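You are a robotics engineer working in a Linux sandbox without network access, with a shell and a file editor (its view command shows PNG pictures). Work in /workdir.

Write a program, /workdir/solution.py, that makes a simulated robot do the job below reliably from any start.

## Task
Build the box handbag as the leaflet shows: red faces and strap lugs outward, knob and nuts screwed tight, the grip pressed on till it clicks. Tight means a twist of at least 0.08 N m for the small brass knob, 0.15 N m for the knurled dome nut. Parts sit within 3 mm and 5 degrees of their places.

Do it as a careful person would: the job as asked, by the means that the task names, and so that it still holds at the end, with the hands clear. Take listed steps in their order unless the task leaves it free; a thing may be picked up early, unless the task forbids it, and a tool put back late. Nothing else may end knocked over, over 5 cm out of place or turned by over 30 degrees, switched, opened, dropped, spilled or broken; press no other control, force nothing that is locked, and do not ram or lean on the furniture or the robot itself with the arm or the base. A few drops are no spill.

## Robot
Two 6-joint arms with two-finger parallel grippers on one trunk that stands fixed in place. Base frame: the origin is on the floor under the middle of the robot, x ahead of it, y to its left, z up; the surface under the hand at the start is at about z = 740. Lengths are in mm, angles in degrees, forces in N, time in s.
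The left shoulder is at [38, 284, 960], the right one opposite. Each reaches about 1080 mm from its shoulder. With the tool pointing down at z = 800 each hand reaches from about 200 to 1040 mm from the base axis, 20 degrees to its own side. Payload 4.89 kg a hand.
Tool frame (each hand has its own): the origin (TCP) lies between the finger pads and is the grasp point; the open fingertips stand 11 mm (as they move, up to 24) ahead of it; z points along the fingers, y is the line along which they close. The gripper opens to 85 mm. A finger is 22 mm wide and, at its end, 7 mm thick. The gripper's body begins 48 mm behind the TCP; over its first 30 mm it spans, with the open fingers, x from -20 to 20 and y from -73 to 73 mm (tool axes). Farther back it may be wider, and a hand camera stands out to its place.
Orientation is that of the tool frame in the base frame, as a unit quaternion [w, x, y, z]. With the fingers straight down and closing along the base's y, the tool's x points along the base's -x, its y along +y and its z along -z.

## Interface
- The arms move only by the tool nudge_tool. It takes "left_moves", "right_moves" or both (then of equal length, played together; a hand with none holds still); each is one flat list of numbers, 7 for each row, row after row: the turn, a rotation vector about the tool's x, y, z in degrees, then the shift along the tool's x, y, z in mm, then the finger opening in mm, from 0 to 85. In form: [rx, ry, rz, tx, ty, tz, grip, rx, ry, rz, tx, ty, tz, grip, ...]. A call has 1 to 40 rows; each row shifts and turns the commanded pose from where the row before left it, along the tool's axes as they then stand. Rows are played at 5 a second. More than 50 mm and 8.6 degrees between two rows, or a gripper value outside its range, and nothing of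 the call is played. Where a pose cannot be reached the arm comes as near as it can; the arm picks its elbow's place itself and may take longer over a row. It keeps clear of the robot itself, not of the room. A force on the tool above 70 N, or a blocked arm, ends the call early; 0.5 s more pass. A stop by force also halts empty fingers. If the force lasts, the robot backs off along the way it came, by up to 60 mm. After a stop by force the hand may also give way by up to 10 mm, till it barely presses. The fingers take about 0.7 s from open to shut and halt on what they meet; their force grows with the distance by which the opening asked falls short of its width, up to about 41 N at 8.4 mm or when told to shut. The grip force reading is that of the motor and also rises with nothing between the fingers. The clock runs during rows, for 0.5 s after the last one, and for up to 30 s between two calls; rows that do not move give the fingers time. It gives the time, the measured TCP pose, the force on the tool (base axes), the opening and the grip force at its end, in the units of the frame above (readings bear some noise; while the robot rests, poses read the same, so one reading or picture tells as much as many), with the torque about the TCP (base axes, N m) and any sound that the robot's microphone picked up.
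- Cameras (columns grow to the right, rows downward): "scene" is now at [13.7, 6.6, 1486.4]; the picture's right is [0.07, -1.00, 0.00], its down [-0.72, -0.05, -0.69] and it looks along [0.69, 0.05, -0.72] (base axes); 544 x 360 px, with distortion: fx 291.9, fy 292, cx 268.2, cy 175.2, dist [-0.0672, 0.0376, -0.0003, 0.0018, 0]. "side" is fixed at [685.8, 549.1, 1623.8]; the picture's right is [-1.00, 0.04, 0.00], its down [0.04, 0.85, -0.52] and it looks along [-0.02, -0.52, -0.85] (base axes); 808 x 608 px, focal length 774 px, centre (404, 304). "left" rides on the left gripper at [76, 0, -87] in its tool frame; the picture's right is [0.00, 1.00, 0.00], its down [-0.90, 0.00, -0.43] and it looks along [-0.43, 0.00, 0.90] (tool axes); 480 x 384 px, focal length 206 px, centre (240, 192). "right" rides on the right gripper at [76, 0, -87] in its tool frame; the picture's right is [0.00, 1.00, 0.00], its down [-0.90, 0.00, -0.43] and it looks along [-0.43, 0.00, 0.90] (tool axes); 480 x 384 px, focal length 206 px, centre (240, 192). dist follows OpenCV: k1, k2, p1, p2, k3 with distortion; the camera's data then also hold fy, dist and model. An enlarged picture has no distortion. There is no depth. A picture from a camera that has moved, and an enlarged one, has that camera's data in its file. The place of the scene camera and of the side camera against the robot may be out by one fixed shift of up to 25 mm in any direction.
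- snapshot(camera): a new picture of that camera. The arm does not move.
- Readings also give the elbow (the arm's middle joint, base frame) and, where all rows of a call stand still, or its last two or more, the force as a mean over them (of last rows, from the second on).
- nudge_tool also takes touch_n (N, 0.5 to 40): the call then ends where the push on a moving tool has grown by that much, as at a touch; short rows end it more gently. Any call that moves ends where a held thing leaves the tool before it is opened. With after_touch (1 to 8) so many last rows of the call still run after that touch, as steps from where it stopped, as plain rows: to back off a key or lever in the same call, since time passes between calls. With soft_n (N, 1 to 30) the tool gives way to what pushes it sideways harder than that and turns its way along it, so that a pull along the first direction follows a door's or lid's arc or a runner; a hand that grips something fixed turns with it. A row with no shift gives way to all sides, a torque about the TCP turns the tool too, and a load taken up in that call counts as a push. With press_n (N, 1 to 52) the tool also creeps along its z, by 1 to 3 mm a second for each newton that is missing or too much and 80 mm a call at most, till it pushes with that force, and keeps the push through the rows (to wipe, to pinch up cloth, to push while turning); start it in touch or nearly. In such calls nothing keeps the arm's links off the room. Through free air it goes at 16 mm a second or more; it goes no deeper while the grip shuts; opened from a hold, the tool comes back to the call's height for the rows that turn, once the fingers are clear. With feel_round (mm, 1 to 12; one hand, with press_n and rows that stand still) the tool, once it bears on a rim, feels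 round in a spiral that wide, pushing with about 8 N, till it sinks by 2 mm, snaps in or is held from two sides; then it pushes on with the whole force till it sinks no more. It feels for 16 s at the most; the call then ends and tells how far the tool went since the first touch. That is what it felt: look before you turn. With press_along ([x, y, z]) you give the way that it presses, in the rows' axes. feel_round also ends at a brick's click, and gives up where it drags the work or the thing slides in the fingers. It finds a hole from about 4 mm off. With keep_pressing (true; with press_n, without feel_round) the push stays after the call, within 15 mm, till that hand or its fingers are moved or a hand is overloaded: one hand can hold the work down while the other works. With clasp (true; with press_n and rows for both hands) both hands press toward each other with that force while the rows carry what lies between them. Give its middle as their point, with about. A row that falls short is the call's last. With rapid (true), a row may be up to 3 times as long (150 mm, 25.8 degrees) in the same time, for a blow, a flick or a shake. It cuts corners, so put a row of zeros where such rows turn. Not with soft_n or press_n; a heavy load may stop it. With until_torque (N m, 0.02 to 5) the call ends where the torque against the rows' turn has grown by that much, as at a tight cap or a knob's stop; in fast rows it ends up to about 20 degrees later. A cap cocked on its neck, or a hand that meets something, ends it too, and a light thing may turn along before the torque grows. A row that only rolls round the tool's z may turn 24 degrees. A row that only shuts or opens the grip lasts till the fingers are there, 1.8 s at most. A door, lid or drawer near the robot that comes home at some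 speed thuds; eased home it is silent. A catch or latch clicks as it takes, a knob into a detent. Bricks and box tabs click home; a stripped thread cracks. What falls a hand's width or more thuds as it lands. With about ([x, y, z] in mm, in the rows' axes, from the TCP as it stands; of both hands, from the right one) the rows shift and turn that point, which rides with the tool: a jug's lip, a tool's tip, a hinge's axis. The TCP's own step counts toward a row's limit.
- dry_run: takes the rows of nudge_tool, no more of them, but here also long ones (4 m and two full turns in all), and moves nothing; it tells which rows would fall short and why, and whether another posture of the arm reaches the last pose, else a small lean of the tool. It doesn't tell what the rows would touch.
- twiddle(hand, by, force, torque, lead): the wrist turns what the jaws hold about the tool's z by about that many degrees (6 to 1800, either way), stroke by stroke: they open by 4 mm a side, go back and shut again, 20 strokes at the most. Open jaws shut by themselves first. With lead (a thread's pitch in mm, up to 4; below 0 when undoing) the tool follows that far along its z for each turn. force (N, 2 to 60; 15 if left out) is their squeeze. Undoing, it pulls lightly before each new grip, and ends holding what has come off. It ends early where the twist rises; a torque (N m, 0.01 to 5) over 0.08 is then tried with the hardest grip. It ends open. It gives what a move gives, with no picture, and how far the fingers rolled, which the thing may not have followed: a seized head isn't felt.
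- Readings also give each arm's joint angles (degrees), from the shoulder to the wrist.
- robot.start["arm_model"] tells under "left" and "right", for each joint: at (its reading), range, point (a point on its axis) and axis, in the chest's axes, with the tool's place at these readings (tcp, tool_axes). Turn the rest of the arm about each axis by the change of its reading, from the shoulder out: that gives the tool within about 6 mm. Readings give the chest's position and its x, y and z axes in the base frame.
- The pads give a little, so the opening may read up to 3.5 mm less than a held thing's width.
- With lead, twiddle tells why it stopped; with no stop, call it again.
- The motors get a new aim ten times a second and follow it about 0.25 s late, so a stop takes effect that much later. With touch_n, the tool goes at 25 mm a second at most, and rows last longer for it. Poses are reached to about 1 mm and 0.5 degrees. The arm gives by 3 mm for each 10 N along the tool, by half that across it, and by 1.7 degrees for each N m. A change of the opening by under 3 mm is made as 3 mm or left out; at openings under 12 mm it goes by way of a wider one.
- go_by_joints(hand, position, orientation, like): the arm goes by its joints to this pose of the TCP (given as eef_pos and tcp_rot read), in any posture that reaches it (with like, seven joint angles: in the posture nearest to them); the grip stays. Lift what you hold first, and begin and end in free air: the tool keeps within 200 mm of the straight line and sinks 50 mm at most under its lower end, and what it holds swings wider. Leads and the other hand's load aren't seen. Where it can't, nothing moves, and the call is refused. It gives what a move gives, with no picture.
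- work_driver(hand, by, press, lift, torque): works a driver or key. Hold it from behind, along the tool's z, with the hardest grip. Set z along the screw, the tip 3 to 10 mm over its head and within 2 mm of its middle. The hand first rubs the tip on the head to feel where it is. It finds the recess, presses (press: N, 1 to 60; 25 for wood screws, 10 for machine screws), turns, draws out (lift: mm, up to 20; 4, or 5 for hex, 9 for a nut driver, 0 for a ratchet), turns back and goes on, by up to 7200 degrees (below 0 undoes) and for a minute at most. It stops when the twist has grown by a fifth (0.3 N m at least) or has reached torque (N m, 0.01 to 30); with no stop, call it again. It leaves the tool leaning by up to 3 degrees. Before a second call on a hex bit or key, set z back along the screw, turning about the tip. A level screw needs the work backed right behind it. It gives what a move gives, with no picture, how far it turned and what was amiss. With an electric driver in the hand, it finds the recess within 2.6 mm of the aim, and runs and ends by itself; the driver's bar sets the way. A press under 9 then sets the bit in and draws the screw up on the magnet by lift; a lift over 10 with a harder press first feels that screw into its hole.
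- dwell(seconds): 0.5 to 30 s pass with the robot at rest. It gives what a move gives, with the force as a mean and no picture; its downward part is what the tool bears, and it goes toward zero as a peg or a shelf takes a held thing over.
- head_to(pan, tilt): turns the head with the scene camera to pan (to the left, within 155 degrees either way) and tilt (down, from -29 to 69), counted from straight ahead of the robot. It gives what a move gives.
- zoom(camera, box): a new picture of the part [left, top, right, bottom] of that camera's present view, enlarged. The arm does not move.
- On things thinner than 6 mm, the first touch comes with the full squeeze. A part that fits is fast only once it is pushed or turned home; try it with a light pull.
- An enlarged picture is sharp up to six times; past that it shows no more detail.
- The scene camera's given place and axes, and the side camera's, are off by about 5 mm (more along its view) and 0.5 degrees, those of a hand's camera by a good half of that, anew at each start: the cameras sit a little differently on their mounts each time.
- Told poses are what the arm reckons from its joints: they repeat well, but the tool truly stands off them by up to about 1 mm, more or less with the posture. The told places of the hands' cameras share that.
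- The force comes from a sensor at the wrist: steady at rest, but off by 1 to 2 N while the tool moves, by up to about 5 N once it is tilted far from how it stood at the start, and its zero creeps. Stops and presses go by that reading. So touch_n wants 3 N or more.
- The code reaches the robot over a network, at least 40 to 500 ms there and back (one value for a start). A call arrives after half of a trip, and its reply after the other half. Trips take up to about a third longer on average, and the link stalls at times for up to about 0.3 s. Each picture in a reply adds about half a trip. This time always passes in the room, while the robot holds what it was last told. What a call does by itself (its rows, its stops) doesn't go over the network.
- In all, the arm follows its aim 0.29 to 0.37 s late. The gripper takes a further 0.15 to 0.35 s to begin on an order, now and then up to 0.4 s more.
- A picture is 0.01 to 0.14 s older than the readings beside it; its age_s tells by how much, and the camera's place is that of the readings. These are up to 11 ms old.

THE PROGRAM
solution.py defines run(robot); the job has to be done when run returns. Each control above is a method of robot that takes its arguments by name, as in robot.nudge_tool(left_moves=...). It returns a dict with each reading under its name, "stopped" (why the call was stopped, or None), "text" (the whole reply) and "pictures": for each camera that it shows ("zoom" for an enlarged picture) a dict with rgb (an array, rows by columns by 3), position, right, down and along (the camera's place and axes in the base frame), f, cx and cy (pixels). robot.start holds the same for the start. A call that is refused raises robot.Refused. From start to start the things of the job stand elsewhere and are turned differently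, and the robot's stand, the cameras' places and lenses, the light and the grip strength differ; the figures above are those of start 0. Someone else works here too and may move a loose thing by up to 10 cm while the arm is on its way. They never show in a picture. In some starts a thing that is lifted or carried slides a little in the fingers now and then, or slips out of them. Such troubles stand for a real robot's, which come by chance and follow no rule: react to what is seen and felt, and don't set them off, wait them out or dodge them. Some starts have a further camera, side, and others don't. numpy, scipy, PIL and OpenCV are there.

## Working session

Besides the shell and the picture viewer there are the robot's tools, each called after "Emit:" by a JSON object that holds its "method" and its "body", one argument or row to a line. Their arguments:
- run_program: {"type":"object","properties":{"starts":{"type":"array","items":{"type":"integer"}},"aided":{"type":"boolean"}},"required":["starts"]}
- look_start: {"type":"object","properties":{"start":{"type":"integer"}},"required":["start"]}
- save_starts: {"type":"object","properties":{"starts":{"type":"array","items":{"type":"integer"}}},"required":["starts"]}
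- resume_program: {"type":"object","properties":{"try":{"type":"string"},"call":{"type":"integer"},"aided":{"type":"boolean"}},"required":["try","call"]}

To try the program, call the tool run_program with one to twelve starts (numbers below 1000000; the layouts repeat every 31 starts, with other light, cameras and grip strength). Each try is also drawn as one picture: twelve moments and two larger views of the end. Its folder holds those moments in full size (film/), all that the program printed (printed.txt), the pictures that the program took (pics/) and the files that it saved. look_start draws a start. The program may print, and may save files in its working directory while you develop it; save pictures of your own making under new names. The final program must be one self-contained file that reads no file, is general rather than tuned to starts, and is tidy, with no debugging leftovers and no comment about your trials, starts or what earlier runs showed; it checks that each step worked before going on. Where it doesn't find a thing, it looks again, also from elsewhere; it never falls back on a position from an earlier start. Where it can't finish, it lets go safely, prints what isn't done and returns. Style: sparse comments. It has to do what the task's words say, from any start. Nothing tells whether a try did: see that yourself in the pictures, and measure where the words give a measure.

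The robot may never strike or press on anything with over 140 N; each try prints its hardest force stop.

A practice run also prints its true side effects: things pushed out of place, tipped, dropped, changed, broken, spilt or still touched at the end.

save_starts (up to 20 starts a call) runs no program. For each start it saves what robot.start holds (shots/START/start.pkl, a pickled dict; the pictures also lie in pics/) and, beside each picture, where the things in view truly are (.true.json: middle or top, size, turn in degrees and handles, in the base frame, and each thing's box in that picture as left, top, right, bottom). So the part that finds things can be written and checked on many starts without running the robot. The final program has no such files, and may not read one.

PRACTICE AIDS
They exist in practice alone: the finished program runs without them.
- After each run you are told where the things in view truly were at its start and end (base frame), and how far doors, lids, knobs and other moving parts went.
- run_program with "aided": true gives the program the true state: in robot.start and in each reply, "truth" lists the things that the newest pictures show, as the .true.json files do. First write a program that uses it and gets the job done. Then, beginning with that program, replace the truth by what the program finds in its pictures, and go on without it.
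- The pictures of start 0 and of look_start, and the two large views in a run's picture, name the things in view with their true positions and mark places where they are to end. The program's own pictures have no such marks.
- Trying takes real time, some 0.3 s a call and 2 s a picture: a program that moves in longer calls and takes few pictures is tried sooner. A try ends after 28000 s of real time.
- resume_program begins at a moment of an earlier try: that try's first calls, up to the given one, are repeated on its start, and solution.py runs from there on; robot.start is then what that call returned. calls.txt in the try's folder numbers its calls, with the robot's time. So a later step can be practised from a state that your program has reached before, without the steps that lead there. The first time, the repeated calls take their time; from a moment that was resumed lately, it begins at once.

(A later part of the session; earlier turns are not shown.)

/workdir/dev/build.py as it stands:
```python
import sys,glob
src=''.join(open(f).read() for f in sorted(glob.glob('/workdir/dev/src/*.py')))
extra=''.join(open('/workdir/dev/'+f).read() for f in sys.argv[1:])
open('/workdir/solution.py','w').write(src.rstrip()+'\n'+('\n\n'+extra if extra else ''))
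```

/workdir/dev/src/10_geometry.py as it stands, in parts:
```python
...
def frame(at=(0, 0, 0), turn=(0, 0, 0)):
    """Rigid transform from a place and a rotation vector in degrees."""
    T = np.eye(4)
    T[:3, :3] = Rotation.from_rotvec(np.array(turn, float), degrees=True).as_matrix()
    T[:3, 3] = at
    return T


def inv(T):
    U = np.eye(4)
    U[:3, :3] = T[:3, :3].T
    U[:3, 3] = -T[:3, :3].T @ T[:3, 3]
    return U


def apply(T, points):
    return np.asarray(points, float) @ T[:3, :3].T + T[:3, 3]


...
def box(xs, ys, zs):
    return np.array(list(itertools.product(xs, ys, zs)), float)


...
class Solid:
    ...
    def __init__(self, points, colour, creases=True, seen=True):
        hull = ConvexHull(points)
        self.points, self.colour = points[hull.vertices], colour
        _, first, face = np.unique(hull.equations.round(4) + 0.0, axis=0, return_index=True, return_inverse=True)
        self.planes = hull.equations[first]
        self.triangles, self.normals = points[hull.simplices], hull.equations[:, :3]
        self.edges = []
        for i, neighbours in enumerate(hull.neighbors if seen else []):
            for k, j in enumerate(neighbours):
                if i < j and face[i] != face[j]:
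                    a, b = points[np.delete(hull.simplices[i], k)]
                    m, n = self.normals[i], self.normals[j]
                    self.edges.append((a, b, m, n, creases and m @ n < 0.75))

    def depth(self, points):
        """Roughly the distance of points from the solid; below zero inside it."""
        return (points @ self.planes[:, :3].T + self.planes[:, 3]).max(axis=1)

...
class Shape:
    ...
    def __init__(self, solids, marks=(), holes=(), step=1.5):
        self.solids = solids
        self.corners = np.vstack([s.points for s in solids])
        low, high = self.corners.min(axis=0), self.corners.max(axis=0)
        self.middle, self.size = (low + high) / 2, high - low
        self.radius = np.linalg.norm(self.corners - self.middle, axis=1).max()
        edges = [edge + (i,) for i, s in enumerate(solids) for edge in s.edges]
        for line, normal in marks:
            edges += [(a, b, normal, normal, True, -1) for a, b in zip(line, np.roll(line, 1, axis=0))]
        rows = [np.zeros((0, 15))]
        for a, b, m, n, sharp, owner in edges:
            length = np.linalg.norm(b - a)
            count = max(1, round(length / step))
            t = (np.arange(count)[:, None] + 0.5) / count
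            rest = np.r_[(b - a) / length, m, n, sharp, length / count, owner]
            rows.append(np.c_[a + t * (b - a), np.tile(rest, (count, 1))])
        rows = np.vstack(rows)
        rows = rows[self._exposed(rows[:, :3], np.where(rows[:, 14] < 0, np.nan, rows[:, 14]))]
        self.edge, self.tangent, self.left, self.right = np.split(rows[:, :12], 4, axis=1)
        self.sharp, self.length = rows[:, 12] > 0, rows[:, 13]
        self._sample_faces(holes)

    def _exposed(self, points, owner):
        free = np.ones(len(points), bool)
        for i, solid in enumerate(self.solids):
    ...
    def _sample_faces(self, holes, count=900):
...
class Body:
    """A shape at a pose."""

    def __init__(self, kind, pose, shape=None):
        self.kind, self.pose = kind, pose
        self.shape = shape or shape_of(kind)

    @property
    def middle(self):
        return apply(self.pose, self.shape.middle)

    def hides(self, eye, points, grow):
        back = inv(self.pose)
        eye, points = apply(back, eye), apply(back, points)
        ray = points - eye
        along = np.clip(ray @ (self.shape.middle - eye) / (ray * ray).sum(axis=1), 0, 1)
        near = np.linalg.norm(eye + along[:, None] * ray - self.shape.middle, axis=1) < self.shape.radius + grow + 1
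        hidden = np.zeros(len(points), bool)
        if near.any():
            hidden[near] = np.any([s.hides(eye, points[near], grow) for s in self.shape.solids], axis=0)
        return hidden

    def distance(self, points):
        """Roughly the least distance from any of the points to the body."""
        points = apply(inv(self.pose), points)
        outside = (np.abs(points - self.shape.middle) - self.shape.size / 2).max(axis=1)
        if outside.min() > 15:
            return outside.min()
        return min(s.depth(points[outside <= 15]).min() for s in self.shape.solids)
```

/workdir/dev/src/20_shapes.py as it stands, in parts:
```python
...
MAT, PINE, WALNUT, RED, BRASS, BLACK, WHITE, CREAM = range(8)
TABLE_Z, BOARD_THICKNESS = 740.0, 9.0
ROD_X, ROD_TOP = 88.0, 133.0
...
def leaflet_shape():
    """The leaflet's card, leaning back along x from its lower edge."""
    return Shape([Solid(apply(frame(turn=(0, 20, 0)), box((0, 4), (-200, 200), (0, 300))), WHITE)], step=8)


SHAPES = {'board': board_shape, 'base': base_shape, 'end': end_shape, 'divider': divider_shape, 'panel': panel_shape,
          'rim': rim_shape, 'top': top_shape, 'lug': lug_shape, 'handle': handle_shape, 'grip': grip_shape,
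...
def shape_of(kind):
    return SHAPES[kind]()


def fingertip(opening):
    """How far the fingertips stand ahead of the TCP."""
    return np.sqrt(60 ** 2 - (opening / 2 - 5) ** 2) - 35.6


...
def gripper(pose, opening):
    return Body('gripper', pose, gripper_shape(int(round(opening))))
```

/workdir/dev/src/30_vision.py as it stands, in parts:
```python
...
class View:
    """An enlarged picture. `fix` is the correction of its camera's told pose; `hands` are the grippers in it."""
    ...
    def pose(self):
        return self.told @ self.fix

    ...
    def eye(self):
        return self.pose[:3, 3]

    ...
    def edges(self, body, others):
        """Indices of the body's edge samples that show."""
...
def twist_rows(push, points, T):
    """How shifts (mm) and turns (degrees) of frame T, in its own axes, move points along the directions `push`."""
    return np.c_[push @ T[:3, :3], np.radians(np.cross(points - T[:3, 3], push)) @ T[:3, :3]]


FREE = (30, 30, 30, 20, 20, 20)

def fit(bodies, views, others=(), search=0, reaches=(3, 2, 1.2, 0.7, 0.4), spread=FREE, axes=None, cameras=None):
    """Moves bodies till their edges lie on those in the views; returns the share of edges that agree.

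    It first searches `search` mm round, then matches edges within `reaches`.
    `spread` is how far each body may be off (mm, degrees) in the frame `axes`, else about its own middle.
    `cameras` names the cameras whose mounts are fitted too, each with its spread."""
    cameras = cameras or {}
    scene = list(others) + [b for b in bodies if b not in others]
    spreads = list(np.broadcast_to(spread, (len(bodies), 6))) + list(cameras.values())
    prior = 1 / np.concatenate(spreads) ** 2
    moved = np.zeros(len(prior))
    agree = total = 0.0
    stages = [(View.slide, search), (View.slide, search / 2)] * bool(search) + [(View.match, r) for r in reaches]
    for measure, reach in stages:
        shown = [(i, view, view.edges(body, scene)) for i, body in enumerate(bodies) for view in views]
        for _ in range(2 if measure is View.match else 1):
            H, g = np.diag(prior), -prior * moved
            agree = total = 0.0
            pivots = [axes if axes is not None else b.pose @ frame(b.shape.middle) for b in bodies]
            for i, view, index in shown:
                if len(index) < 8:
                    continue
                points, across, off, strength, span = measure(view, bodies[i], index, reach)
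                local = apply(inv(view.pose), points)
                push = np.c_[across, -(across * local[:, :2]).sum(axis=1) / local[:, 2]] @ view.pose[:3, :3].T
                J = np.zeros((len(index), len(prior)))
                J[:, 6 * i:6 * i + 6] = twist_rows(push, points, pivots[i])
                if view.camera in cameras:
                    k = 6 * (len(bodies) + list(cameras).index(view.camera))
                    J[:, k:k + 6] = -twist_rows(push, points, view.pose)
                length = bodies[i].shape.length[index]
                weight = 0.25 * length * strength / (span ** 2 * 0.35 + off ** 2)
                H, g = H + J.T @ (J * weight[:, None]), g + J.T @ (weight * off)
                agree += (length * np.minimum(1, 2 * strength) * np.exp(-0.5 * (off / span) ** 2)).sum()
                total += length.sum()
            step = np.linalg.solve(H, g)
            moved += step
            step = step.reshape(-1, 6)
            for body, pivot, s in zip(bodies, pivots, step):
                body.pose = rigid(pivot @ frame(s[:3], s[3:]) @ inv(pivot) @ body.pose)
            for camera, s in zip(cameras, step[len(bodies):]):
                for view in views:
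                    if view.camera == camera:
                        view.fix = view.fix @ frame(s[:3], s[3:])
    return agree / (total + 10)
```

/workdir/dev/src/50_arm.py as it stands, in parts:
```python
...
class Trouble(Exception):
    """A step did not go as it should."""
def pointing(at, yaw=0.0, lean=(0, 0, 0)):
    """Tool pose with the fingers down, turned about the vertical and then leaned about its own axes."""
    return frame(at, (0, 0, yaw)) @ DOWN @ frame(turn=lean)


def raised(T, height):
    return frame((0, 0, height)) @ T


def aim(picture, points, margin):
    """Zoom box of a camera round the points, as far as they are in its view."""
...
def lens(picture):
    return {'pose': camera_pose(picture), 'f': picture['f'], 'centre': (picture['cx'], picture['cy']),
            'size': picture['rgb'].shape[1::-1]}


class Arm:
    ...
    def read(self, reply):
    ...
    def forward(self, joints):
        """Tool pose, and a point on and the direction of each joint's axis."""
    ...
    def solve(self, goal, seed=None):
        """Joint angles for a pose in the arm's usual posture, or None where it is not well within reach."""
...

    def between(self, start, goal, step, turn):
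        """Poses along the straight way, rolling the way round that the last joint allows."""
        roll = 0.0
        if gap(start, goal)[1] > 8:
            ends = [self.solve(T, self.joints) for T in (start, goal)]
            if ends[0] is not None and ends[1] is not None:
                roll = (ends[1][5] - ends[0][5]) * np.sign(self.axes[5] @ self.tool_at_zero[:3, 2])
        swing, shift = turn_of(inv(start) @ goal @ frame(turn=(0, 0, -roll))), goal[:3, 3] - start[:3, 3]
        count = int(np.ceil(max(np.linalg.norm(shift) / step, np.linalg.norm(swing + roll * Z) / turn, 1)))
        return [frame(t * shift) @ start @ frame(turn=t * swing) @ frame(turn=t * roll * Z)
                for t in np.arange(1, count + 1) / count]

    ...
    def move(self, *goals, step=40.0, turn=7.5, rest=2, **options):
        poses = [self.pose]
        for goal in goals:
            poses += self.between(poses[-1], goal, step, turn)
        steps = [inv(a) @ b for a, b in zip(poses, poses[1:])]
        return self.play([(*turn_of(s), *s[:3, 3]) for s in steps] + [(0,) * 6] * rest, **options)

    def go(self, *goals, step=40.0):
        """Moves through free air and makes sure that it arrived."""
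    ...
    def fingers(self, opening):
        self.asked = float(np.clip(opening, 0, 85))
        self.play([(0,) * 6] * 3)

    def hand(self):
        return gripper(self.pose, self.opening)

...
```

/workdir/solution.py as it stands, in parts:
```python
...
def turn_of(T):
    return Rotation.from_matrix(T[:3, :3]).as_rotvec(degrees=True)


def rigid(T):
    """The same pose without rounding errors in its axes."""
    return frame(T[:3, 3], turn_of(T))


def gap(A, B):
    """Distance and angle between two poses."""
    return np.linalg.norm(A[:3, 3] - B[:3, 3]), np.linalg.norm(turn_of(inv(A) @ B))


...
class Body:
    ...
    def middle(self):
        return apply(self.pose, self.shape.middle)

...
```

```bash
cd /workdir && python3 - <<'E'
import re
p='dev/src/10_geometry.py';s=open(p).read()
s=s.replace('''        self._sample_faces(holes)
''','''        self._sample_faces(holes)
        wires = np.vstack([np.linspace(a, b, 2 + int(np.linalg.norm(b - a) / 3)) for s in solids for a, b, *_ in s.edges])
        self.wires = wires[np.unique((wires / 2).round(), axis=0, return_index=True)[1]]
''')
s=s.replace('''        self.edges = []
        for i, neighbours in enumerate(hull.neighbors if seen else []):''','''        self.edges, self.seen = [], seen
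        for i, neighbours in enumerate(hull.neighbors):''')
s=s.replace("for i, s in enumerate(solids) for edge in s.edges]","for i, s in enumerate(solids) if s.seen for edge in s.edges]")
a=s.index("    def distance(self, points):")
s=s[:a]+'''    @property
    def corners(self):
        return apply(self.pose, self.shape.corners)

    def at(self, pose):
        return Body(self.kind, pose, self.shape)

    def distance(self, points, enough=30.0):
        """Roughly the least distance from any of the points to the body, if it is under `enough`."""
        points = apply(inv(self.pose), points)
        points = points[(np.abs(points - self.shape.middle) - self.shape.size / 2).max(axis=1) < enough]
        return min(s.depth(points).min(initial=enough) for s in self.shape.solids) if len(points) else enough


def clearance(bodies, others, enough=30.0):
    """Roughly the least gap between two sets of bodies, if it is under `enough`; below zero where they overlap."""
    for a in bodies:
        wires = apply(a.pose, a.shape.wires)
        for b in others:
            if np.linalg.norm(a.middle - b.middle) < a.shape.radius + b.shape.radius + enough:
                enough = b.distance(wires, enough)
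                if b.shape.radius < 200:
                    enough = a.distance(apply(b.pose, b.shape.wires), enough)
            if enough < -2:
                return enough
    return enough


'''
open(p,'w').write(s)
p='dev/src/20_shapes.py';s=open(p).read()
s=s.replace("frame(turn=(0, 20, 0)), box((0, 4), (-200, 200), (0, 300))), WHITE)], step=8)","frame(turn=(0, 30, 0)), box((0, 2), (-212, 212), (0, 305))), WHITE)], step=8)")
open(p,'w').write(s)
E
cat > dev/src/60_planning.py <<'E'
# ---------------------------------------------------------------- planning

ROUND = ('collar', 'knob', 'nut')
AROUND = [frame(turn=(0, 0, a))[:3, 0] for a in range(0, 180, 15)]

# For setting a part in: the line along which the fingers close, its width there, and where the fingertips go.
GRASPS = {
    'end': [(X, 20, (0, 0, 56)), (Y, 58, (0, 0, 59))],
    'divider': [(Y, 4, (0, 0, 46))],
    'panel': [(Y, 4, (0, 0, 63))],
    'rim': [(Y, 58, (x, 0, z)) for z in (-2, 1.5) for x in (0, -20, 20)],
    'top': [(Y, 46, (x, 0, 5.8)) for x in (0, -20, 20)],
    'lug': [(Y, 22, (3, 0, -1.5))],
    'handle': [(Y, 7.8, (0, 0, 44))],
    'grip': [(Y, 18, (0, 0, 2))],
    'collar': [(line, 17.2, (0, 0, 1.6)) for line in AROUND],
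    'knob': [(line, 17.8, (0, 0, 2.5)) for line in AROUND],
    'nut': [(line, 20.8, (0, 0, 2)) for line in AROUND],
}


class Grasp:
    """A tool pose in a part's frame."""

    def __init__(self, closing, width, tips, toward=-Z, cost=0.0):
        self.width, self.cost = width, cost
        self.pose = frame(np.array(tips) - fingertip(width) * toward)
        self.pose[:3, :3] = np.array([np.cross(closing, toward), closing, toward]).T


@lru_cache(None)
def setting_grasps(kind):
    return [Grasp(sign * closing, width, tips, cost=0 if kind in ROUND else 3 * k)
            for k, (closing, width, tips) in enumerate(GRASPS[kind]) for sign in (1, -1)]


def backed(pose, distance):
    return pose @ frame((0, 0, -distance))


def room(arm, pose, opening, obstacles, seed=None, load=()):
    """How much room the arm and its load have at a pose; far below zero where it cannot get there."""
    joints = arm.solve(pose, seed)
    if joints is None:
        return -99.0
    least = clearance([gripper(pose, opening), *load], obstacles)
    links = arm.links(joints)
    return min([least] + [body.distance(links, 100) - 65 for body in obstacles])


def room_to_grasp(arm, pose, width, obstacles, gaps=(16, 9)):
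    """Room for the fingers to come down round something and shut, and the opening that gives it."""
    if any(arm.solve(T) is None for T in (pose, backed(pose, 60))):
        return -99.0, width
    above_ground = [b for b in obstacles if b.kind not in ('table', 'board')]
    ground = [b for b in obstacles if b not in above_ground]
    best = -99.0, width
    for opening in np.minimum(width + np.array(gaps), 85):
        least = 5 * clearance([gripper(pose, w) for w in (width, opening)], ground)
        for T, w in ((pose, opening), (pose, width), (backed(pose, 25), opening), (backed(pose, 60), opening)):
            if least > 0:
                least = min(least, room(arm, T, w, above_ground))
        if least > best[0] + 1:
            best = least, opening
        if least > 5:
            break
    return best


def route(arm, goal, obstacles, opening, load=None):
    """Waypoints to a goal, raised as little as gives room all the way. `load` is a body in the tool's frame."""
    start, heights = arm.pose, (0, 40, 80, 130, 190, 260)

    def room_at(T):
        return room(arm, T, opening, obstacles, arm.joints, [load.at(T @ load.pose)] if load else [])

    def free(a, b, need):
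        return all(room_at(T) > need for T in arm.between(a, b, 25, 15))

    def lifts(T):
        need, found = min(room_at(T) - 1, 10), [T]
        for height in heights[1:]:
            if not free(found[-1], raised(T, height), need):
                break
            found.append(raised(T, height))
        return [T for T in found if room_at(T) > 10]

    if free(start, goal, 10):
        return [goal]
    pairs = sorted(itertools.product(lifts(start), lifts(goal)), key=lambda p: p[0][2, 3] + p[1][2, 3])
    for inward in (0, 120):
        for a, b in pairs:
            between = arm.between(a, b, 25, 15)
            way = [a, frame((-inward, 0, 0)) @ between[len(between) // 2], b] if inward else [a, b]
            if all(free(p, q, 10) for p, q in zip(way, way[1:])):
                return way + [goal]
    raise Trouble(f'no free way for the {arm.name} hand')


E
python3 - <<'E'
p='/workdir/dev/src/50_arm.py';s=open(p).read()
s=s.replace('''    def between(self''','''    def links(self, joints):
        """Points along the middle of the forearm and wrist."""
        pivots = self.forward(joints)[1]
        return np.vstack([np.linspace(a, b, n) for a, b, n in zip(pivots[2:], pivots[3:], (8, 3, 3))])

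    def between(self''')
open(p,'w').write(s)
E
```

```text
(no output)
```

```bash
cd /workdir && python3 - <<'E'
p='dev/src/30_vision.py';s=open(p).read()
a=s.index("def fit(")
s=s[:a]+'''def fit(bodies, views, others=(), search=0, reaches=(3, 2, 1.2, 0.7, 0.4), spread=FREE, axes=None, cameras=None):
    """Moves bodies as one till their edges lie on those in the views; returns the share of edges that agree.

    It first searches `search` mm round, then matches edges within `reaches`.
    `spread` is how far they may be off (mm, degrees) in the frame `axes`, else in the base's axes about their middle.
    `cameras` names the cameras whose mounts are fitted too, each with its spread."""
    cameras = cameras or {}
    scene = list(others) + [b for b in bodies if b not in others]
    prior = 1 / (np.concatenate([spread, *cameras.values()]) + 1e-4) ** 2
    moved = np.zeros(len(prior))
    agree = total = 0.0
    stages = [(View.slide, search), (View.slide, search / 2)] * bool(search) + [(View.match, r) for r in reaches]
    for measure, reach in stages:
        shown = [(body, view, view.edges(body, scene)) for body in bodies for view in views]
        for _ in range(2 if measure is View.match else 1):
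            H, g = np.diag(prior), -prior * moved
            agree = total = 0.0
            pivot = frame(bodies[0].middle) if axes is None else axes
            for body, view, index in shown:
                if len(index) < 8:
                    continue
                points, across, off, strength, span = measure(view, body, index, reach)
                local = apply(inv(view.pose), points)
                push = np.c_[across, -(across * local[:, :2]).sum(axis=1) / local[:, 2]] @ view.pose[:3, :3].T
                J = np.hstack([twist_rows(push, points, pivot)]
                              + [twist_rows(push, points, view.pose) * -float(name == view.camera) for name in cameras])
                length = body.shape.length[index]
                weight = 0.25 * length * strength / (span ** 2 * 0.35 + off ** 2)
                H, g = H + J.T @ (J * weight[:, None]), g + J.T @ (weight * off)
                agree += (length * np.minimum(1, 2 * strength) * np.exp(-0.5 * (off / span) ** 2)).sum()
                total += length.sum()
            step = np.linalg.solve(H, g)
            moved += step
            motion, *mounts = [frame(s[:3], s[3:]) for s in step.reshape(-1, 6)]
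            for body in bodies:
                body.pose = rigid(pivot @ motion @ inv(pivot) @ body.pose)
            for name, mount in zip(cameras, mounts):
                for view in views:
                    if view.camera == name:
                        view.fix = view.fix @ mount
    return agree / (total + 10)


'''
open(p,'w').write(s)
p='dev/src/20_shapes.py';s=open(p).read()
s=s.replace("'panel': panel_shape,","'badge': panel_shape, 'pocket': panel_shape,")
open(p,'w').write(s)
p='dev/src/60_planning.py';s=open(p).read()
s=s.replace("    'panel': [(Y, 4, (0, 0, 63))],","    'badge': [(Y, 4, (0, 0, 63))],\n    'pocket': [(Y, 4, (0, 0, 63))],")
open(p,'w').write(s)
p='dev/src/50_arm.py';s=open(p).read()
s+='''class Head:
    def __init__(self, robot):
        self.robot, self.lens, self.fix = robot, lens(robot.start['pictures']['scene']), np.eye(4)

    def zoom(self, window, hands=()):
        return View(self.robot.zoom(camera='scene', box=window)['pictures']['zoom'], 'scene', self.fix, hands)

    def look(self, points, margin=10.0, hands=()):
        return self.zoom(aim({**self.lens, 'pose': self.lens['pose'] @ self.fix}, points, margin), hands)


'''
open(p,'w').write(s)
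E
cat > dev/src/70_job.py <<'E'
# ---------------------------------------------------------------- the job

class Seat:
    """A part's place in the bag's frame. `entry` is the height over it at which the part may first touch."""

    def __init__(self, kind, at, yaw, entry):
        self.kind, self.entry = kind, entry
        turns = range(0, 360, 15) if kind in ROUND else (0, 180) if kind in ('divider', 'rim', 'top', 'handle', 'grip') else (0,)
        self.poses = [frame(at, (0, 0, yaw + turn)) for turn in turns]
        self.body = None


def leaflet_steps():
    def pair(kind, z):
        return [Seat(kind, (ROD_X, 0, z), 0, ROD_TOP - z), Seat(kind, (-ROD_X, 0, z), 180, ROD_TOP - z)]

    return [*pair('end', 16), Seat('divider', (0, 0, 22), 0, 76),
            Seat('badge', (0, 21, 22), 0, 76), Seat('pocket', (0, -21, 22), 180, 76),
            Seat('rim', (0, 0, 98), 0, ROD_TOP - 98), Seat('top', (0, 0, 101), 0, 5), Seat('knob', (0, 0, 112), 0, 7),
            *pair('lug', 106), *pair('collar', 110), Seat('handle', (0, 0, 120), 0, ROD_TOP - 120),
            *pair('nut', 124), Seat('grip', (0, 0, 169), 0, 11)]


class Job:
    def __init__(self, robot):
        self.robot = robot
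        self.arms = [Arm(robot, 'left'), Arm(robot, 'right')]
        self.head = Head(robot)
        self.table = Body('table', frame((0, 0, TABLE_Z)))
        self.board = self.base = self.leaflet = None
        self.seats, self.loose = leaflet_steps(), []

    @property
    def bag(self):
        return [self.base] + [seat.body for seat in self.seats if seat.body]

    def things(self, *but):
        return [b for b in [self.table, self.board, self.leaflet, *self.bag, *self.loose] if b and b not in but]

    def travel(self, arm, goal, held=None):
        for other in self.arms:
            if other is not arm:
                self.park(other)
        self.carry(arm, goal, held)

    def carry(self, arm, goal, held=None):
        hands = [other.hand() for other in self.arms if other is not arm]
        load = held and held.at(arm.hold)
        arm.go(*route(arm, goal, self.things(held) + hands, max(arm.opening, arm.asked), load))
        if held:
            held.pose = arm.pose @ arm.hold

    def park(self, arm):
        goal = pointing((380, arm.side * 470, 1100))
        if gap(arm.pose, goal)[0] > 20:
            self.carry(arm, goal)

    def calibrate(self):
        """Looks at the base from many sides, to learn where it stands and how each camera sits on its mount."""
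        views = []
        for arm in self.arms:
            rod = apply(self.base.pose, (arm.side * ROD_X, 0, 0))
            for yaw, lean in ((-90, (0, 0, 0)), (0, (0, -25, 0)), (0, (0, 12, 0)), (60, (25 * arm.side, 0, 0)),
                              (90, (0, 0, 0)), (150, (0, 0, 0))):
                pose = pointing(rod + 60 * Z, arm.side * yaw, lean) @ frame((-35, 0, -135))
                if room(arm, pose, 85, self.things()) > 12:
                    self.travel(arm, pose)
                    views += [arm.look(rod + box((-40, 40), (-40, 40), (0, ROD_TOP)), 5),
                              arm.look(self.base.middle + box((-60, 60), (-130, 130), (-65,)), 5)]
            self.park(arm)
        mounts = {arm.name: (4, 4, 4, 0.4, 0.4, 0.4) for arm in self.arms}
        fit([self.base, self.board], views, self.loose, search=12, reaches=(2.5, 1.5, 1, 0.6, 0.4, 0.3),
            spread=(20, 20, 5, 0, 0, 5), cameras=mounts)
        fit([self.base], views, self.things(), reaches=(1.5, 0.8, 0.4, 0.3), spread=(2, 2, 0, 0, 0, 1))
        for arm in self.arms:
            arm.fix = next(view.fix for view in views if view.camera == arm.name)

    def options(self, part, seat):
        """Ways to take a part and set it in, best first: (cost, arm, grasp, opening, seat pose)."""
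        things, found = self.things(part), []
        for arm in self.arms:
            for grasp in setting_grasps(part.kind):
                space, opening = room_to_grasp(arm, part.pose @ grasp.pose, grasp.width, things)
                if space > 1:
                    cost = grasp.cost + 2 * max(0, 8 - space) - arm.side * part.middle[1] / 50
                    found.append((cost + abs(arm.solve(part.pose @ grasp.pose)[5]) / 100, arm, grasp, opening))
        for cost, arm, grasp, opening in sorted(found, key=lambda option: option[0]):
            pose = self.seat_for(arm, grasp, seat, things)
            if pose is not None:
                return arm, grasp, opening, pose
        return None

    def seat_for(self, arm, grasp, seat, things):
        """The way round in which the arm can best bring a part to its seat with this grasp."""
        best, bag = (np.inf, None), self.bag
        for pose in seat.poses:
            tool = self.base.pose @ pose @ grasp.pose
            if seat.kind == 'nut' and abs(tool[:3, 1] @ self.base.pose[:3, 0]) > 0.14:
                continue
            joints = [arm.solve(T) for T in (tool, raised(tool, seat.entry + 25))]
            if any(j is None for j in joints):
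                continue
            if min(room(arm, raised(tool, h), grasp.width + 8, [b for b in things if b not in bag]) for h in (0, 40)) > 5:
                best = min(best, (abs(joints[0][5]), self.base.pose @ pose), key=lambda option: option[0])
        return best[1]

    def inspect(self, arm, part, grasp, opening):
        """Measures a part from two places, the last of them right over the grasp."""
        views = []
        tool = part.pose @ grasp.pose
        aside = [tool @ frame((x, y, -110)) for x, y in ((-80, 50), (-80, -50), (0, 80), (0, -80), (-80, 0))]
        aside = [T for T in aside if room(arm, T, 85, self.things()) > 12][:1]
        for pose in aside + [backed(tool, 65)]:
            self.travel(arm, pose)
            views.append(arm.look(part.corners, 12))
        return fit([part], views, self.things(), search=8)

    def pick(self, arm, part, grasp, opening):
        tool = part.pose @ grasp.pose
        arm.fingers(opening)
        arm.go(backed(tool, 30))
        if not arm.move(tool, step=5, touch_n=5) and gap(arm.pose, tool)[0] > 2:
            raise Trouble(f'the fingers met something at the {part.kind}')
        arm.fingers(grasp.width - 10)
        if abs(arm.opening - grasp.width + 1) > 3:
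            raise Trouble(f'the fingers missed the {part.kind}')
        arm.hold = inv(grasp.pose)
        self.measure_hold(arm, part)
        arm.go(raised(arm.pose, 30), step=12)
        part.pose = arm.pose @ arm.hold

    def measure_hold(self, arm, part):
        view = arm.look(apply(arm.pose @ arm.hold, part.shape.corners), 5)
        part.pose = arm.pose @ arm.hold
        agree = fit([part], [view], reaches=(2, 1.2, 0.7, 0.4, 0.3), spread=(2, 0.5, 0.5, 0.3, 1, 0.5), axes=arm.pose)
        arm.hold = inv(arm.pose) @ part.pose
        return agree

    def sight(self, arm, seat, pose):
        """Where the seat appears to this arm, in its present posture."""
        if seat.kind in ('end', 'lug', 'collar', 'nut'):
            spot = pose[:3, 3] + Z * seat.entry
        elif seat.kind in ('knob', 'grip'):
            spot = pose[:3, 3] + Z * 5
        else:
            ends = [apply(pose, (x, 0, seat.entry)) for x in (-ROD_X, ROD_X)]
            spot = min(ends, key=lambda end: np.linalg.norm(end - (arm.pose @ arm.mount)[:3, 3]))
        view = arm.look(spot + box((-15, 15), (-15, 15), (-25, 0)), 12)
        view.hands.append(self.held)
        seen = [body.at(body.pose) for body in self.bag]
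        fit(seen, [view], reaches=(2, 1.2, 0.7, 0.4, 0.3), spread=(2, 2, 0, 0, 0, 0))
        return seen[0].pose @ inv(self.base.pose) @ pose

    def set_in(self, arm, part, seat, pose):
        self.held = part
        aside = (-45, 0, 0) if part.shape.size[0] < 60 and seat.kind != 'grip' else (0, 45, 0)
        over = raised(pose, seat.entry + 16) @ inv(arm.hold)
        peek = next((T for T in (over @ frame(aside), over @ frame((0, -45, 0)))
                     if room(arm, T, arm.opening, self.things(part), load=[part.at(T @ arm.hold)]) > 11), over)
        self.carry(arm, peek, part)
        self.measure_hold(arm, part)
        tool = self.sight(arm, seat, pose) @ inv(arm.hold)
        arm.go(raised(tool, seat.entry + 16), step=15)
        arm.go(raised(tool, seat.entry + 4), step=6)
        if arm.move(raised(tool, max(seat.entry - 6, -2)), step=2, rest=0, touch_n=4):
            arm.move(raised(tool, -2), step=5, touch_n=5)
        left = arm.pose[2, 3] - tool[2, 3]
        part.pose = arm.pose @ arm.hold
        return left

    def install(self, seat):
        parts = [p for p in self.loose if p.kind == seat.kind]
        target = apply(self.base.pose, seat.poses[0][:3, 3])
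        part = min(parts, key=lambda p: np.linalg.norm(p.middle - target))
        arm, grasp, opening, pose = self.options(part, seat)
        self.inspect(arm, part, grasp, opening)
        self.pick(arm, part, grasp, opening)
        left = self.set_in(arm, part, seat, pose)
        if seat.kind in ('knob', 'nut', 'grip'):
            self.fasten(arm, part, seat)
        elif left > 2:
            raise Trouble(f'the {seat.kind} did not go in')
        arm.fingers(grasp.width + 8)
        self.loose.remove(part)
        seat.body = part.at(pose)
        arm.go(raised(arm.pose, 70), step=15)
        self.verify(arm, seat)

    def verify(self, arm, seat):
        view = arm.look(seat.body.corners, 8)
        probe = seat.body.at(seat.body.pose)
        fit([probe], [view], self.things(seat.body))
E
cat > dev/dbg.py <<'E'
import pickle, base64, zlib, time, traceback
np.set_printoptions(suppress=True, precision=2, linewidth=170)
LOG = open('log.txt', 'w')
class Spy:
    def __init__(self, robot):
        self.r, self.start, self.n, self.clock, self.truth = robot, robot.start, 0, 0, None
    def __getattr__(self, name):
        def call(**k):
            out = getattr(self.r, name)(**k)
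            self.n += 1
            self.clock = out.get('clock', self.clock)
            if 'truth' in out: self.truth = out['truth']
            if name != 'zoom':
                h = k.get('hand') or ('left' if 'left_moves' in k else 'right')
                mv = k.get(h + '_moves', [])
                opts = {a: b for a, b in k.items() if not a.endswith('_moves')}
                extra = [l for l in out['text'].split('\n') if not l.startswith(('left_', 'right_', 'clock', 'chest', 'head pan'))]
                log(' ', name[:5], h[0], len(mv) // 7, opts or '', out[h + '_eef_pos'], 'F', out[h + '_wrist_force'], 'T', out[h + '_wrist_torque'], 'w', out[h + '_width'], ' '.join(extra)[:400] if out['stopped'] or name != 'nudge_tool' or len(extra) > 1 else '')
            return out
        return call
SPY = None
def log(*a):
    print(f'[{SPY.n} {SPY.clock:.0f}]' if SPY else '', *a, file=LOG, flush=True)
def six(T): return np.r_[T[:3, 3], turn_of(T)]
FITS = []
_view = View.__init__
def _init(self, *a, **k):
    _view(self, *a, **k); self.n = SPY.n
View.__init__ = _init
def packb(b): return (b.kind, b.pose.copy(), 2 * np.abs(b.shape.solids[4].points[:, 1]).min() if b.kind == 'gripper' else 0)
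def packv(v): return dict(n=v.n, told=v.told, f=v.f, centre=v.centre, camera=v.camera, fix=v.fix.copy(), hands=[packb(h) for h in v.hands])
_fit = fit
QUIET = [False]
def fit(bodies, views, others=(), **k):
    who = traceback.extract_stack(limit=2)[0].name
    if who in ('search_kind', 'refine', 'polish'): return _fit(bodies, views, others, **k)
    rec = dict(who=who, n=SPY.n, before=[packb(b) for b in bodies], views=[packv(v) for v in views], others=[packb(b) for b in others if b not in bodies], k=k)
    t = time.time()
    r = _fit(bodies, views, others, **k)
    rec.update(after=[packb(b) for b in bodies], agree=r, fixes=[v.fix.copy() for v in views])
    FITS.append(rec)
    ax = k.get('axes'); B, A = rec['before'][0][1], bodies[0].pose
    ax = frame(apply(B, bodies[0].shape.middle)) if ax is None else ax
    log(f'FIT{len(FITS) - 1}', who, bodies[0].kind, round(r, 2), 'moved', six(inv(ax) @ A @ inv(B) @ ax), 'mid', bodies[0].middle, f'{time.time() - t:.1f}s')
    return r
NAMES = {'walnut bag end': 'end', 'badge leather panel': 'badge', 'pocket leather panel': 'pocket', 'cream divider': 'divider', 'walnut bag rim': 'rim', 'leather bag top': 'top', 'strap lug': 'lug', 'black collar': 'collar', 'brass bag handle': 'handle', 'small brass knob': 'knob', 'black leather grip': 'grip', 'knurled dome nut': 'nut'}
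def from_truth(t):
    kind = NAMES[t['name']]
    yaw = t['yaw'] + (180 if kind in ('badge', 'pocket') else 0)
    return Body(kind, frame(t['centre'], (0, 0, yaw)) @ frame(-shape_of(kind).middle))
def save(job):
    pickle.dump(FITS, open('fits.pkl', 'wb'))
def state(job):
    return dict(board=job.board.pose, base=job.base.pose, leaflet=job.leaflet.pose, loose=[(b.kind, b.pose) for b in job.loose], built=[s.body and s.body.pose for s in job.seats],
                fix=[a.fix for a in job.arms], head=job.head.fix, asked=[a.asked for a in job.arms])
E
cat > dev/m1.py <<'E'
def fasten(self, arm, part, seat):
    raise Trouble('stop here')
Job.fasten = fasten
def run(robot):
    global SPY
    SPY = robot = Spy(robot)
    job = Job(robot)
    T = robot.start['truth']
    d = [t['centre'] for t in T if t['name'] == 'cream divider'][0]
    B = frame((d[0] - 25, d[1] - 250, 749), (0, 0, 90))
    job.board, job.base = Body('board', B), Body('base', B)
    job.leaflet = Body('leaflet', frame((d[0] - 25 + 205, d[1] - 280, 740)))
    job.loose = [from_truth(t) for t in T if t['name'] in NAMES]
    states = {}
    try:
        job.calibrate()
        log('fix', [six(a.fix) for a in job.arms])
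        for seat in job.seats:
            states[SPY.n] = state(job)
            log('STEP', seat.kind)
            job.install(seat)
            log('TRUTH', [(t['centre'], t['yaw'], t['tilt'], t['foot_top_z']) for t in SPY.truth if NAMES.get(t['name']) == seat.kind])
    except Exception as e:
        print(SPY.n, repr(e)); log(traceback.format_exc())
    save(job); pickle.dump(states, open('states.pkl', 'wb'))
E
python3 dev/build.py dbg.py m1.py && python3 -c "
import ast;ast.parse(open('/workdir/solution.py').read())"
cat > /tmp/a.py <<'E'
import time,pickle,os
os.chdir('/tmp')
exec(open('/workdir/solution.py').read())
import json
class R:
    start=pickle.load(open('/workdir/shots/0/start.pkl','rb'))
T=json.load(open('/workdir/shots/0/pics/000_scene.true.json'))['things']
job=Job(R())
d = [t['centre'] for t in T if t['name'] == 'cream divider'][0]
B = frame((d[0] - 25, d[1] - 250, 749), (0, 0, 90))
job.board, job.base = Body('board', B), Body('base', B)
job.leaflet = Body('leaflet', frame((d[0] - 25 + 205, d[1] - 280, 740)))
job.loose = [from_truth(t) for t in T if t['name'] in NAMES]
for seat in job.seats:
    t=time.time()
    target = apply(job.base.pose, seat.poses[0][:3, 3])
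    part = min([p for p in job.loose if p.kind==seat.kind], key=lambda p: np.linalg.norm(p.middle - target))
    o=job.options(part,seat)
    print(seat.kind,part.middle,o and (o[0].name,o[1].width,o[2]),round(time.time()-t,1))
    if o:
        t=time.time();w=route(o[0],backed(part.pose@o[1].pose,65),job.things(),85);print('   ',len(w),round(time.time()-t,1))
    job.loose.remove(part);seat.body=part.at(B@seat.poses[0])
E
python3 /tmp/a.py
```

```text
end [653. 189. 790.] ('left', 20, np.int64(36)) 0.2
    1 0.0
end [666. 330. 790.] ('left', 20, np.int64(36)) 0.1
    1 0.0
divider [795. 250. 783.] ('left', 4, np.int64(20)) 0.1
    1 0.0
badge [745. 250. 787.] ('left', 4, np.int64(20)) 0.1
    1 0.0
pocket [847. 250. 787.] ('left', 4, np.int64(20)) 0.1
    1 0.0
rim [ 866. -308.  757.] ('right', 58, np.int64(74)) 0.4
    1 0.0
top [ 725. -228.  758.] None 0.2
knob [598. -83. 757.] ('right', 17.8, np.float64(33.8)) 1.7
    1 0.0
lug [650.  81. 759.] ('left', 22, np.int64(38)) 0.3
    1 0.0
lug [650. -81. 759.] ('right', 22, np.int64(38)) 0.3
    1 0.0
collar [904.  82. 745.] ('left', 17.2, np.float64(33.2)) 0.8
    1 0.1
collar [ 548. -168.  745.] None 0.2
handle [ 675. -260.  779.] ('right', 7.8, np.float64(23.8)) 0.1
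    1 0.0
nut [699. 253. 758.] ('left', 20.8, np.float64(36.8)) 0.9
    1 0.0
nut [594. 142. 758.] ('left', 20.8, np.float64(36.8)) 1.3
    1 0.0
grip [653.   5. 757.] ('right', 18, np.int64(34)) 0.2
    1 0.1
```

```bash
cd /workdir && python3 - <<'E'
p='dev/src/60_planning.py';s=open(p).read()
a=s.index("# For setting");b=s.index("class Grasp")
s=s[:a]+'''# For setting a part in: the line along which the fingers close, its width there, where the fingertips go,
# and the shifts across that may be tried, best first.
GRASPS = {
    'end': [(X, 20, (0, 0, 56), (0, 10)), (Y, 58, (0, 0, 59), (0,))],
    'divider': [(Y, 4, (0, 0, 46), (0,))],
    'badge': [(Y, 4, (0, 0, 63), (0,))],
    'pocket': [(Y, 4, (0, 0, 63), (0,))],
    'rim': [(Y, 58, (0, 0, -2), (0, 20)), (Y, 58, (0, 0, 1.5), (0, 20))],
    'top': [(Y, 46, (0, 0, 5.8), (0, 20))],
    'lug': [(Y, 22, (3, 0, -1.5), (0,)), (Y, 22, (3, 0, 1), (0,))],
    'handle': [(Y, 7.8, (0, 0, 44), (0, 12))],
    'grip': [(Y, 18, (0, 0, 2), (0,))],
    'collar': [(line, 17.2, (0, 0, 1.6), (0, 5)) for line in AROUND],
    'knob': [(line, 17.8, (0, 0, 2.5), (0, 5)) for line in AROUND],
    'nut': [(line, 20.8, (0, 0, 2), (0, 5)) for line in AROUND],
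}


'''+s[b:]
a=s.index("    return [Grasp(sign");b=s.index("def backed")
s=s[:a]+'''    return [Grasp(sign * closing, width, tips + shift * np.cross(closing, Z), cost=4 * bool(shift) + 6 * k * (kind not in ROUND))
            for k, (closing, width, tips, shifts) in enumerate(GRASPS[kind])
            for shift in {*shifts, *np.negative(shifts)} for sign in (1, -1)]


'''+s[b:]
open(p,'w').write(s)
p='dev/src/70_job.py';s=open(p).read()
a=s.index("    def options");b=s.index("    def seat_for")
s=s[:a]+'''    def options(self, part, seat):
        """The best way to take a part and set it in: (arm, grasp, opening, seat pose)."""
        things, ways = self.things(part), []
        for arm, grasp in itertools.product(self.arms, setting_grasps(part.kind)):
            joints = arm.solve(part.pose @ grasp.pose)
            if joints is not None:
                ways.append((grasp.cost - arm.side * part.middle[1] / 50 + abs(joints[5]) / 100, arm, grasp))
        best, least = None, np.inf
        for cost, arm, grasp in sorted(ways, key=lambda way: way[0]):
            if cost >= least:
                break
            space, opening = room_to_grasp(arm, part.pose @ grasp.pose, grasp.width, things)
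            cost += 2 * max(0, 6 - space)
            if space > 1 and cost < least and (pose := self.seat_for(arm, grasp, seat, things)) is not None:
                best, least = (arm, grasp, opening, pose), cost
        return best

'''+s[b:]
open(p,'w').write(s)
p='dev/dbg.py';s=open(p).read()
s=s.replace("    return Body(kind, frame(t['centre']","    if kind in ROUND: yaw = 0\n    return Body(kind, frame(t['centre']")
open(p,'w').write(s)
E
python3 dev/build.py dbg.py m1.py; python3 /tmp/a.py; python3 - <<'E'
import json,glob
for s in range(20):
    T=json.load(open(f'/workdir/shots/{s}/pics/000_scene.true.json'))['things']
    print(s,[(t['name'].split()[-1],*[int(v) for v in t['centre']],int(t['yaw']),t['tilt']) for t in T if t['name'].split()[-1] in('rim','top','handle','divider')])
E
```

```text
end [653. 189. 790.] ('left', 20, np.int64(36)) 0.1
    1 0.0
end [666. 330. 790.] ('left', 20, np.int64(36)) 0.1
    1 0.0
divider [795. 250. 783.] ('left', 4, np.int64(20)) 0.1
    1 0.0
badge [745. 250. 787.] ('left', 4, np.int64(20)) 0.0
    1 0.0
pocket [847. 250. 787.] ('left', 4, np.int64(20)) 0.1
    1 0.0
rim [ 866. -308.  757.] ('right', 58, np.int64(74)) 0.2
    1 0.0
top [ 725. -228.  758.] None 0.2
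knob [598. -83. 757.] ('right', 17.8, np.float64(33.8)) 0.5
    1 0.0
lug [650.  81. 759.] ('left', 22, np.int64(38)) 0.2
    1 0.0
lug [650. -81. 759.] ('right', 22, np.int64(38)) 0.1
    1 0.0
collar [904.  82. 745.] ('left', 17.2, np.float64(33.2)) 1.3
    1 0.1
collar [ 548. -168.  745.] ('right', 17.2, np.float64(33.2)) 0.5
    1 0.0
handle [ 675. -260.  779.] ('right', 7.8, np.float64(23.8)) 0.1
    1 0.0
nut [699. 253. 758.] ('left', 20.8, np.float64(36.8)) 0.9
    1 0.0
nut [594. 142. 758.] ('left', 20.8, np.float64(36.8)) 0.3
    1 0.0
grip [653.   5. 757.] ('right', 18, np.int64(34)) 0.1
    1 0.1
0 [('divider', 795, 250, 783, -90, 0), ('rim', 866, -308, 757, -96, 11), ('top', 725, -228, 758, 89, 0), ('handle', 675, -260, 779, -90, 0)]
1 [('divider', 645, 200, 783, -90, 0), ('rim', 718, -365, 757, 68, 10), ('top', 600, -300, 758, -90, 0), ('handle', 467, -341, 779, -21, 0)]
2 [('divider', 645, 250, 783, -90, 0), ('rim', 709, -98, 758, -95, 3), ('top', 600, -250, 758, -90, 0), ('handle', 525, -260, 779, -90, 0)]
3 [('divider', 745, 300, 783, -90, 0), ('rim', 828, -211, 757, 60, 3), ('top', 700, -200, 758, -90, 0), ('handle', 557, -271, 779, -42, 0)]
4 [('divider', 695, 200, 783, -90, 0), ('rim', 740, -300, 761, -90, 0), ('top', 656, -322, 758, 81, 0), ('handle', 462, -171, 779, 82, 0)]
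5 [('divider', 795, 250, 783, -90, 0), ('rim', 889, -309, 755, 94, 20), ('top', 750, -250, 758, -90, 0), ('handle', 611, -324, 779, -69, 0)]
6 [('divider', 645, 150, 783, -90, 0), ('rim', 728, -406, 755, 45, 8), ('top', 600, -350, 758, -90, 0), ('handle', 468, -342, 779, 57, 0)]
7 [('divider', 695, 150, 783, -90, 0), ('rim', 759, -423, 758, 70, 9), ('top', 650, -350, 758, -90, 0), ('handle', 550, -375, 779, -88, 0)]
8 [('divider', 745, 300, 783, -90, 0), ('rim', 846, -235, 752, 112, 8), ('top', 700, -200, 758, -90, 0), ('handle', 625, -210, 779, -90, 0)]
9 [('divider', 695, 200, 783, -90, 0), ('rim', 775, -283, 757, 131, 4), ('top', 650, -300, 758, -90, 0), ('handle', 511, -312, 779, -108, 0)]
10 [('divider', 645, 250, 783, -90, 0), ('rim', 682, -329, 761, 79, 0), ('top', 600, -250, 758, -90, 0), ('handle', 474, -269, 779, -36, 0)]
11 [('divider', 695, 250, 783, -90, 0), ('rim', 802, -311, 752, -68, 7), ('top', 650, -250, 758, -90, 0), ('handle', 478, -242, 779, -91, 0)]
12 [('divider', 595, 200, 783, -90, 0), ('rim', 688, -249, 755, -74, 14), ('top', 552, -366, 758, 73, 0), ('handle', 390, -334, 779, 130, 0)]
13 [('divider', 795, 300, 783, -90, 0), ('rim', 840, -200, 761, -90, 0), ('top', 750, -200, 758, -90, 0), ('handle', 628, -249, 779, 103, 0)]
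14 [('divider', 645, 150, 783, -90, 0), ('rim', 720, -140, 753, 77, 0), ('top', 608, -434, 758, -101, 0), ('handle', 561, -292, 779, -167, 0)]
15 [('divider', 595, 250, 783, -90, 0), ('rim', 701, -128, 751, 92, 12), ('top', 552, -269, 758, -106, 0), ('handle', 475, -260, 779, -90, 0)]
16 [('divider', 795, 250, 783, -90, 0), ('rim', 896, -97, 752, -83, 12), ('top', 725, -306, 758, 93, 0), ('handle', 612, -296, 779, -127, 0)]
17 [('divider', 645, 300, 783, -90, 0), ('rim', 737, -258, 757, -177, 9), ('top', 600, -200, 758, -90, 0), ('handle', 468, -239, 779, -149, 0)]
18 [('divider', 695, 250, 783, -90, 0), ('rim', 740, -250, 761, -90, 0), ('top', 652, -358, 758, -77, 0), ('handle', 507, -283, 779, -67, 0)]
19 [('divider', 645, 250, 783, -90, 0), ('rim', 736, -331, 757, 140, 11), ('top', 600, -250, 758, -90, 0), ('handle', 463, -258, 779, 57, 0)]
```

Emit:
{"method": "run_program", "body": {
  "starts": [10],
  "aided": true
}}

```text
start 10: the program ran to its end; ended at 81 s after 56 calls; force stops 0; side effects: bb end0 is still touched; picture: runs/009_start10/film.png
truly, at the start (base frame, mm): walnut bag end middle [601.0, 133.0, 790.0], turned 94.0 degrees; walnut bag end middle [458.0, 203.0, 790.0], turned -90.0 degrees; badge leather panel middle [595.0, 250.0, 787.0], turned -90.0 degrees; cream divider middle [645.0, 250.0, 783.0], turned -90.0 degrees; pocket leather panel middle [697.0, 250.0, 787.0], turned 90.0 degrees; walnut bag rim middle [682.0, -329.0, 761.0], turned 79.0 degrees; leather bag top middle [600.0, -250.0, 758.0], turned -90.0 degrees; strap lug middle [500.0, 81.0, 759.0], turned 90.0 degrees; black collar middle [426.0, -94.0, 754.0], turned 168.0 degrees; strap lug middle [500.0, -81.0, 759.0], turned -90.0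 degrees; black collar middle [686.0, 89.0, 754.0], turned 92.0 degrees; brass bag handle middle [474.0, -269.0, 779.0], turned -36.0 degrees; small brass knob middle [547.0, 68.0, 757.0], turned 152.0 degrees; black leather grip middle [491.0, -3.0, 757.0], turned 120.0 degrees; knurled dome nut middle [545.0, 274.0, 758.0], turned -8.0 degrees; knurled dome nut middle [397.0, 19.0, 749.0], turned 96.0 degrees
truly, at the end (base frame, mm): walnut bag end middle [620.0, 90.0, 923.0], turned 90.0 degrees; walnut bag end middle [458.0, 203.0, 790.0], turned -90.0 degrees; badge leather panel middle [595.0, 250.0, 787.0], turned -90.0 degrees; cream divider middle [645.0, 250.0, 783.0], turned -90.0 degrees; pocket leather panel middle [697.0, 250.0, 787.0], turned 90.0 degrees; walnut bag rim middle [682.0, -329.0, 761.0], turned 79.0 degrees; leather bag top middle [600.0, -250.0, 758.0], turned -90.0 degrees; strap lug middle [500.0, 81.0, 759.0], turned 90.0 degrees; black collar middle [426.0, -94.0, 754.0], turned 168.0 degrees; strap lug middle [500.0, -81.0, 759.0], turned -90.0 degrees; black collar middle [686.0, 89.0, 754.0], turned 92.0 degrees; brass bag handle middle [474.0, -269.0, 779.0], turned -36.0 degrees; small brass knob middle [547.0, 68.0, 757.0], turned 152.0 degrees; black leather grip middle [491.0, -3.0, 757.0], turned 120.0 degrees; knurled dome nut middle [545.0, 274.0, 758.0], turned -8.0 degrees; knurled dome nut middle [397.0, 19.0, 749.0], turned 96.0 degrees
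56 Trouble('the end did not go in')
```

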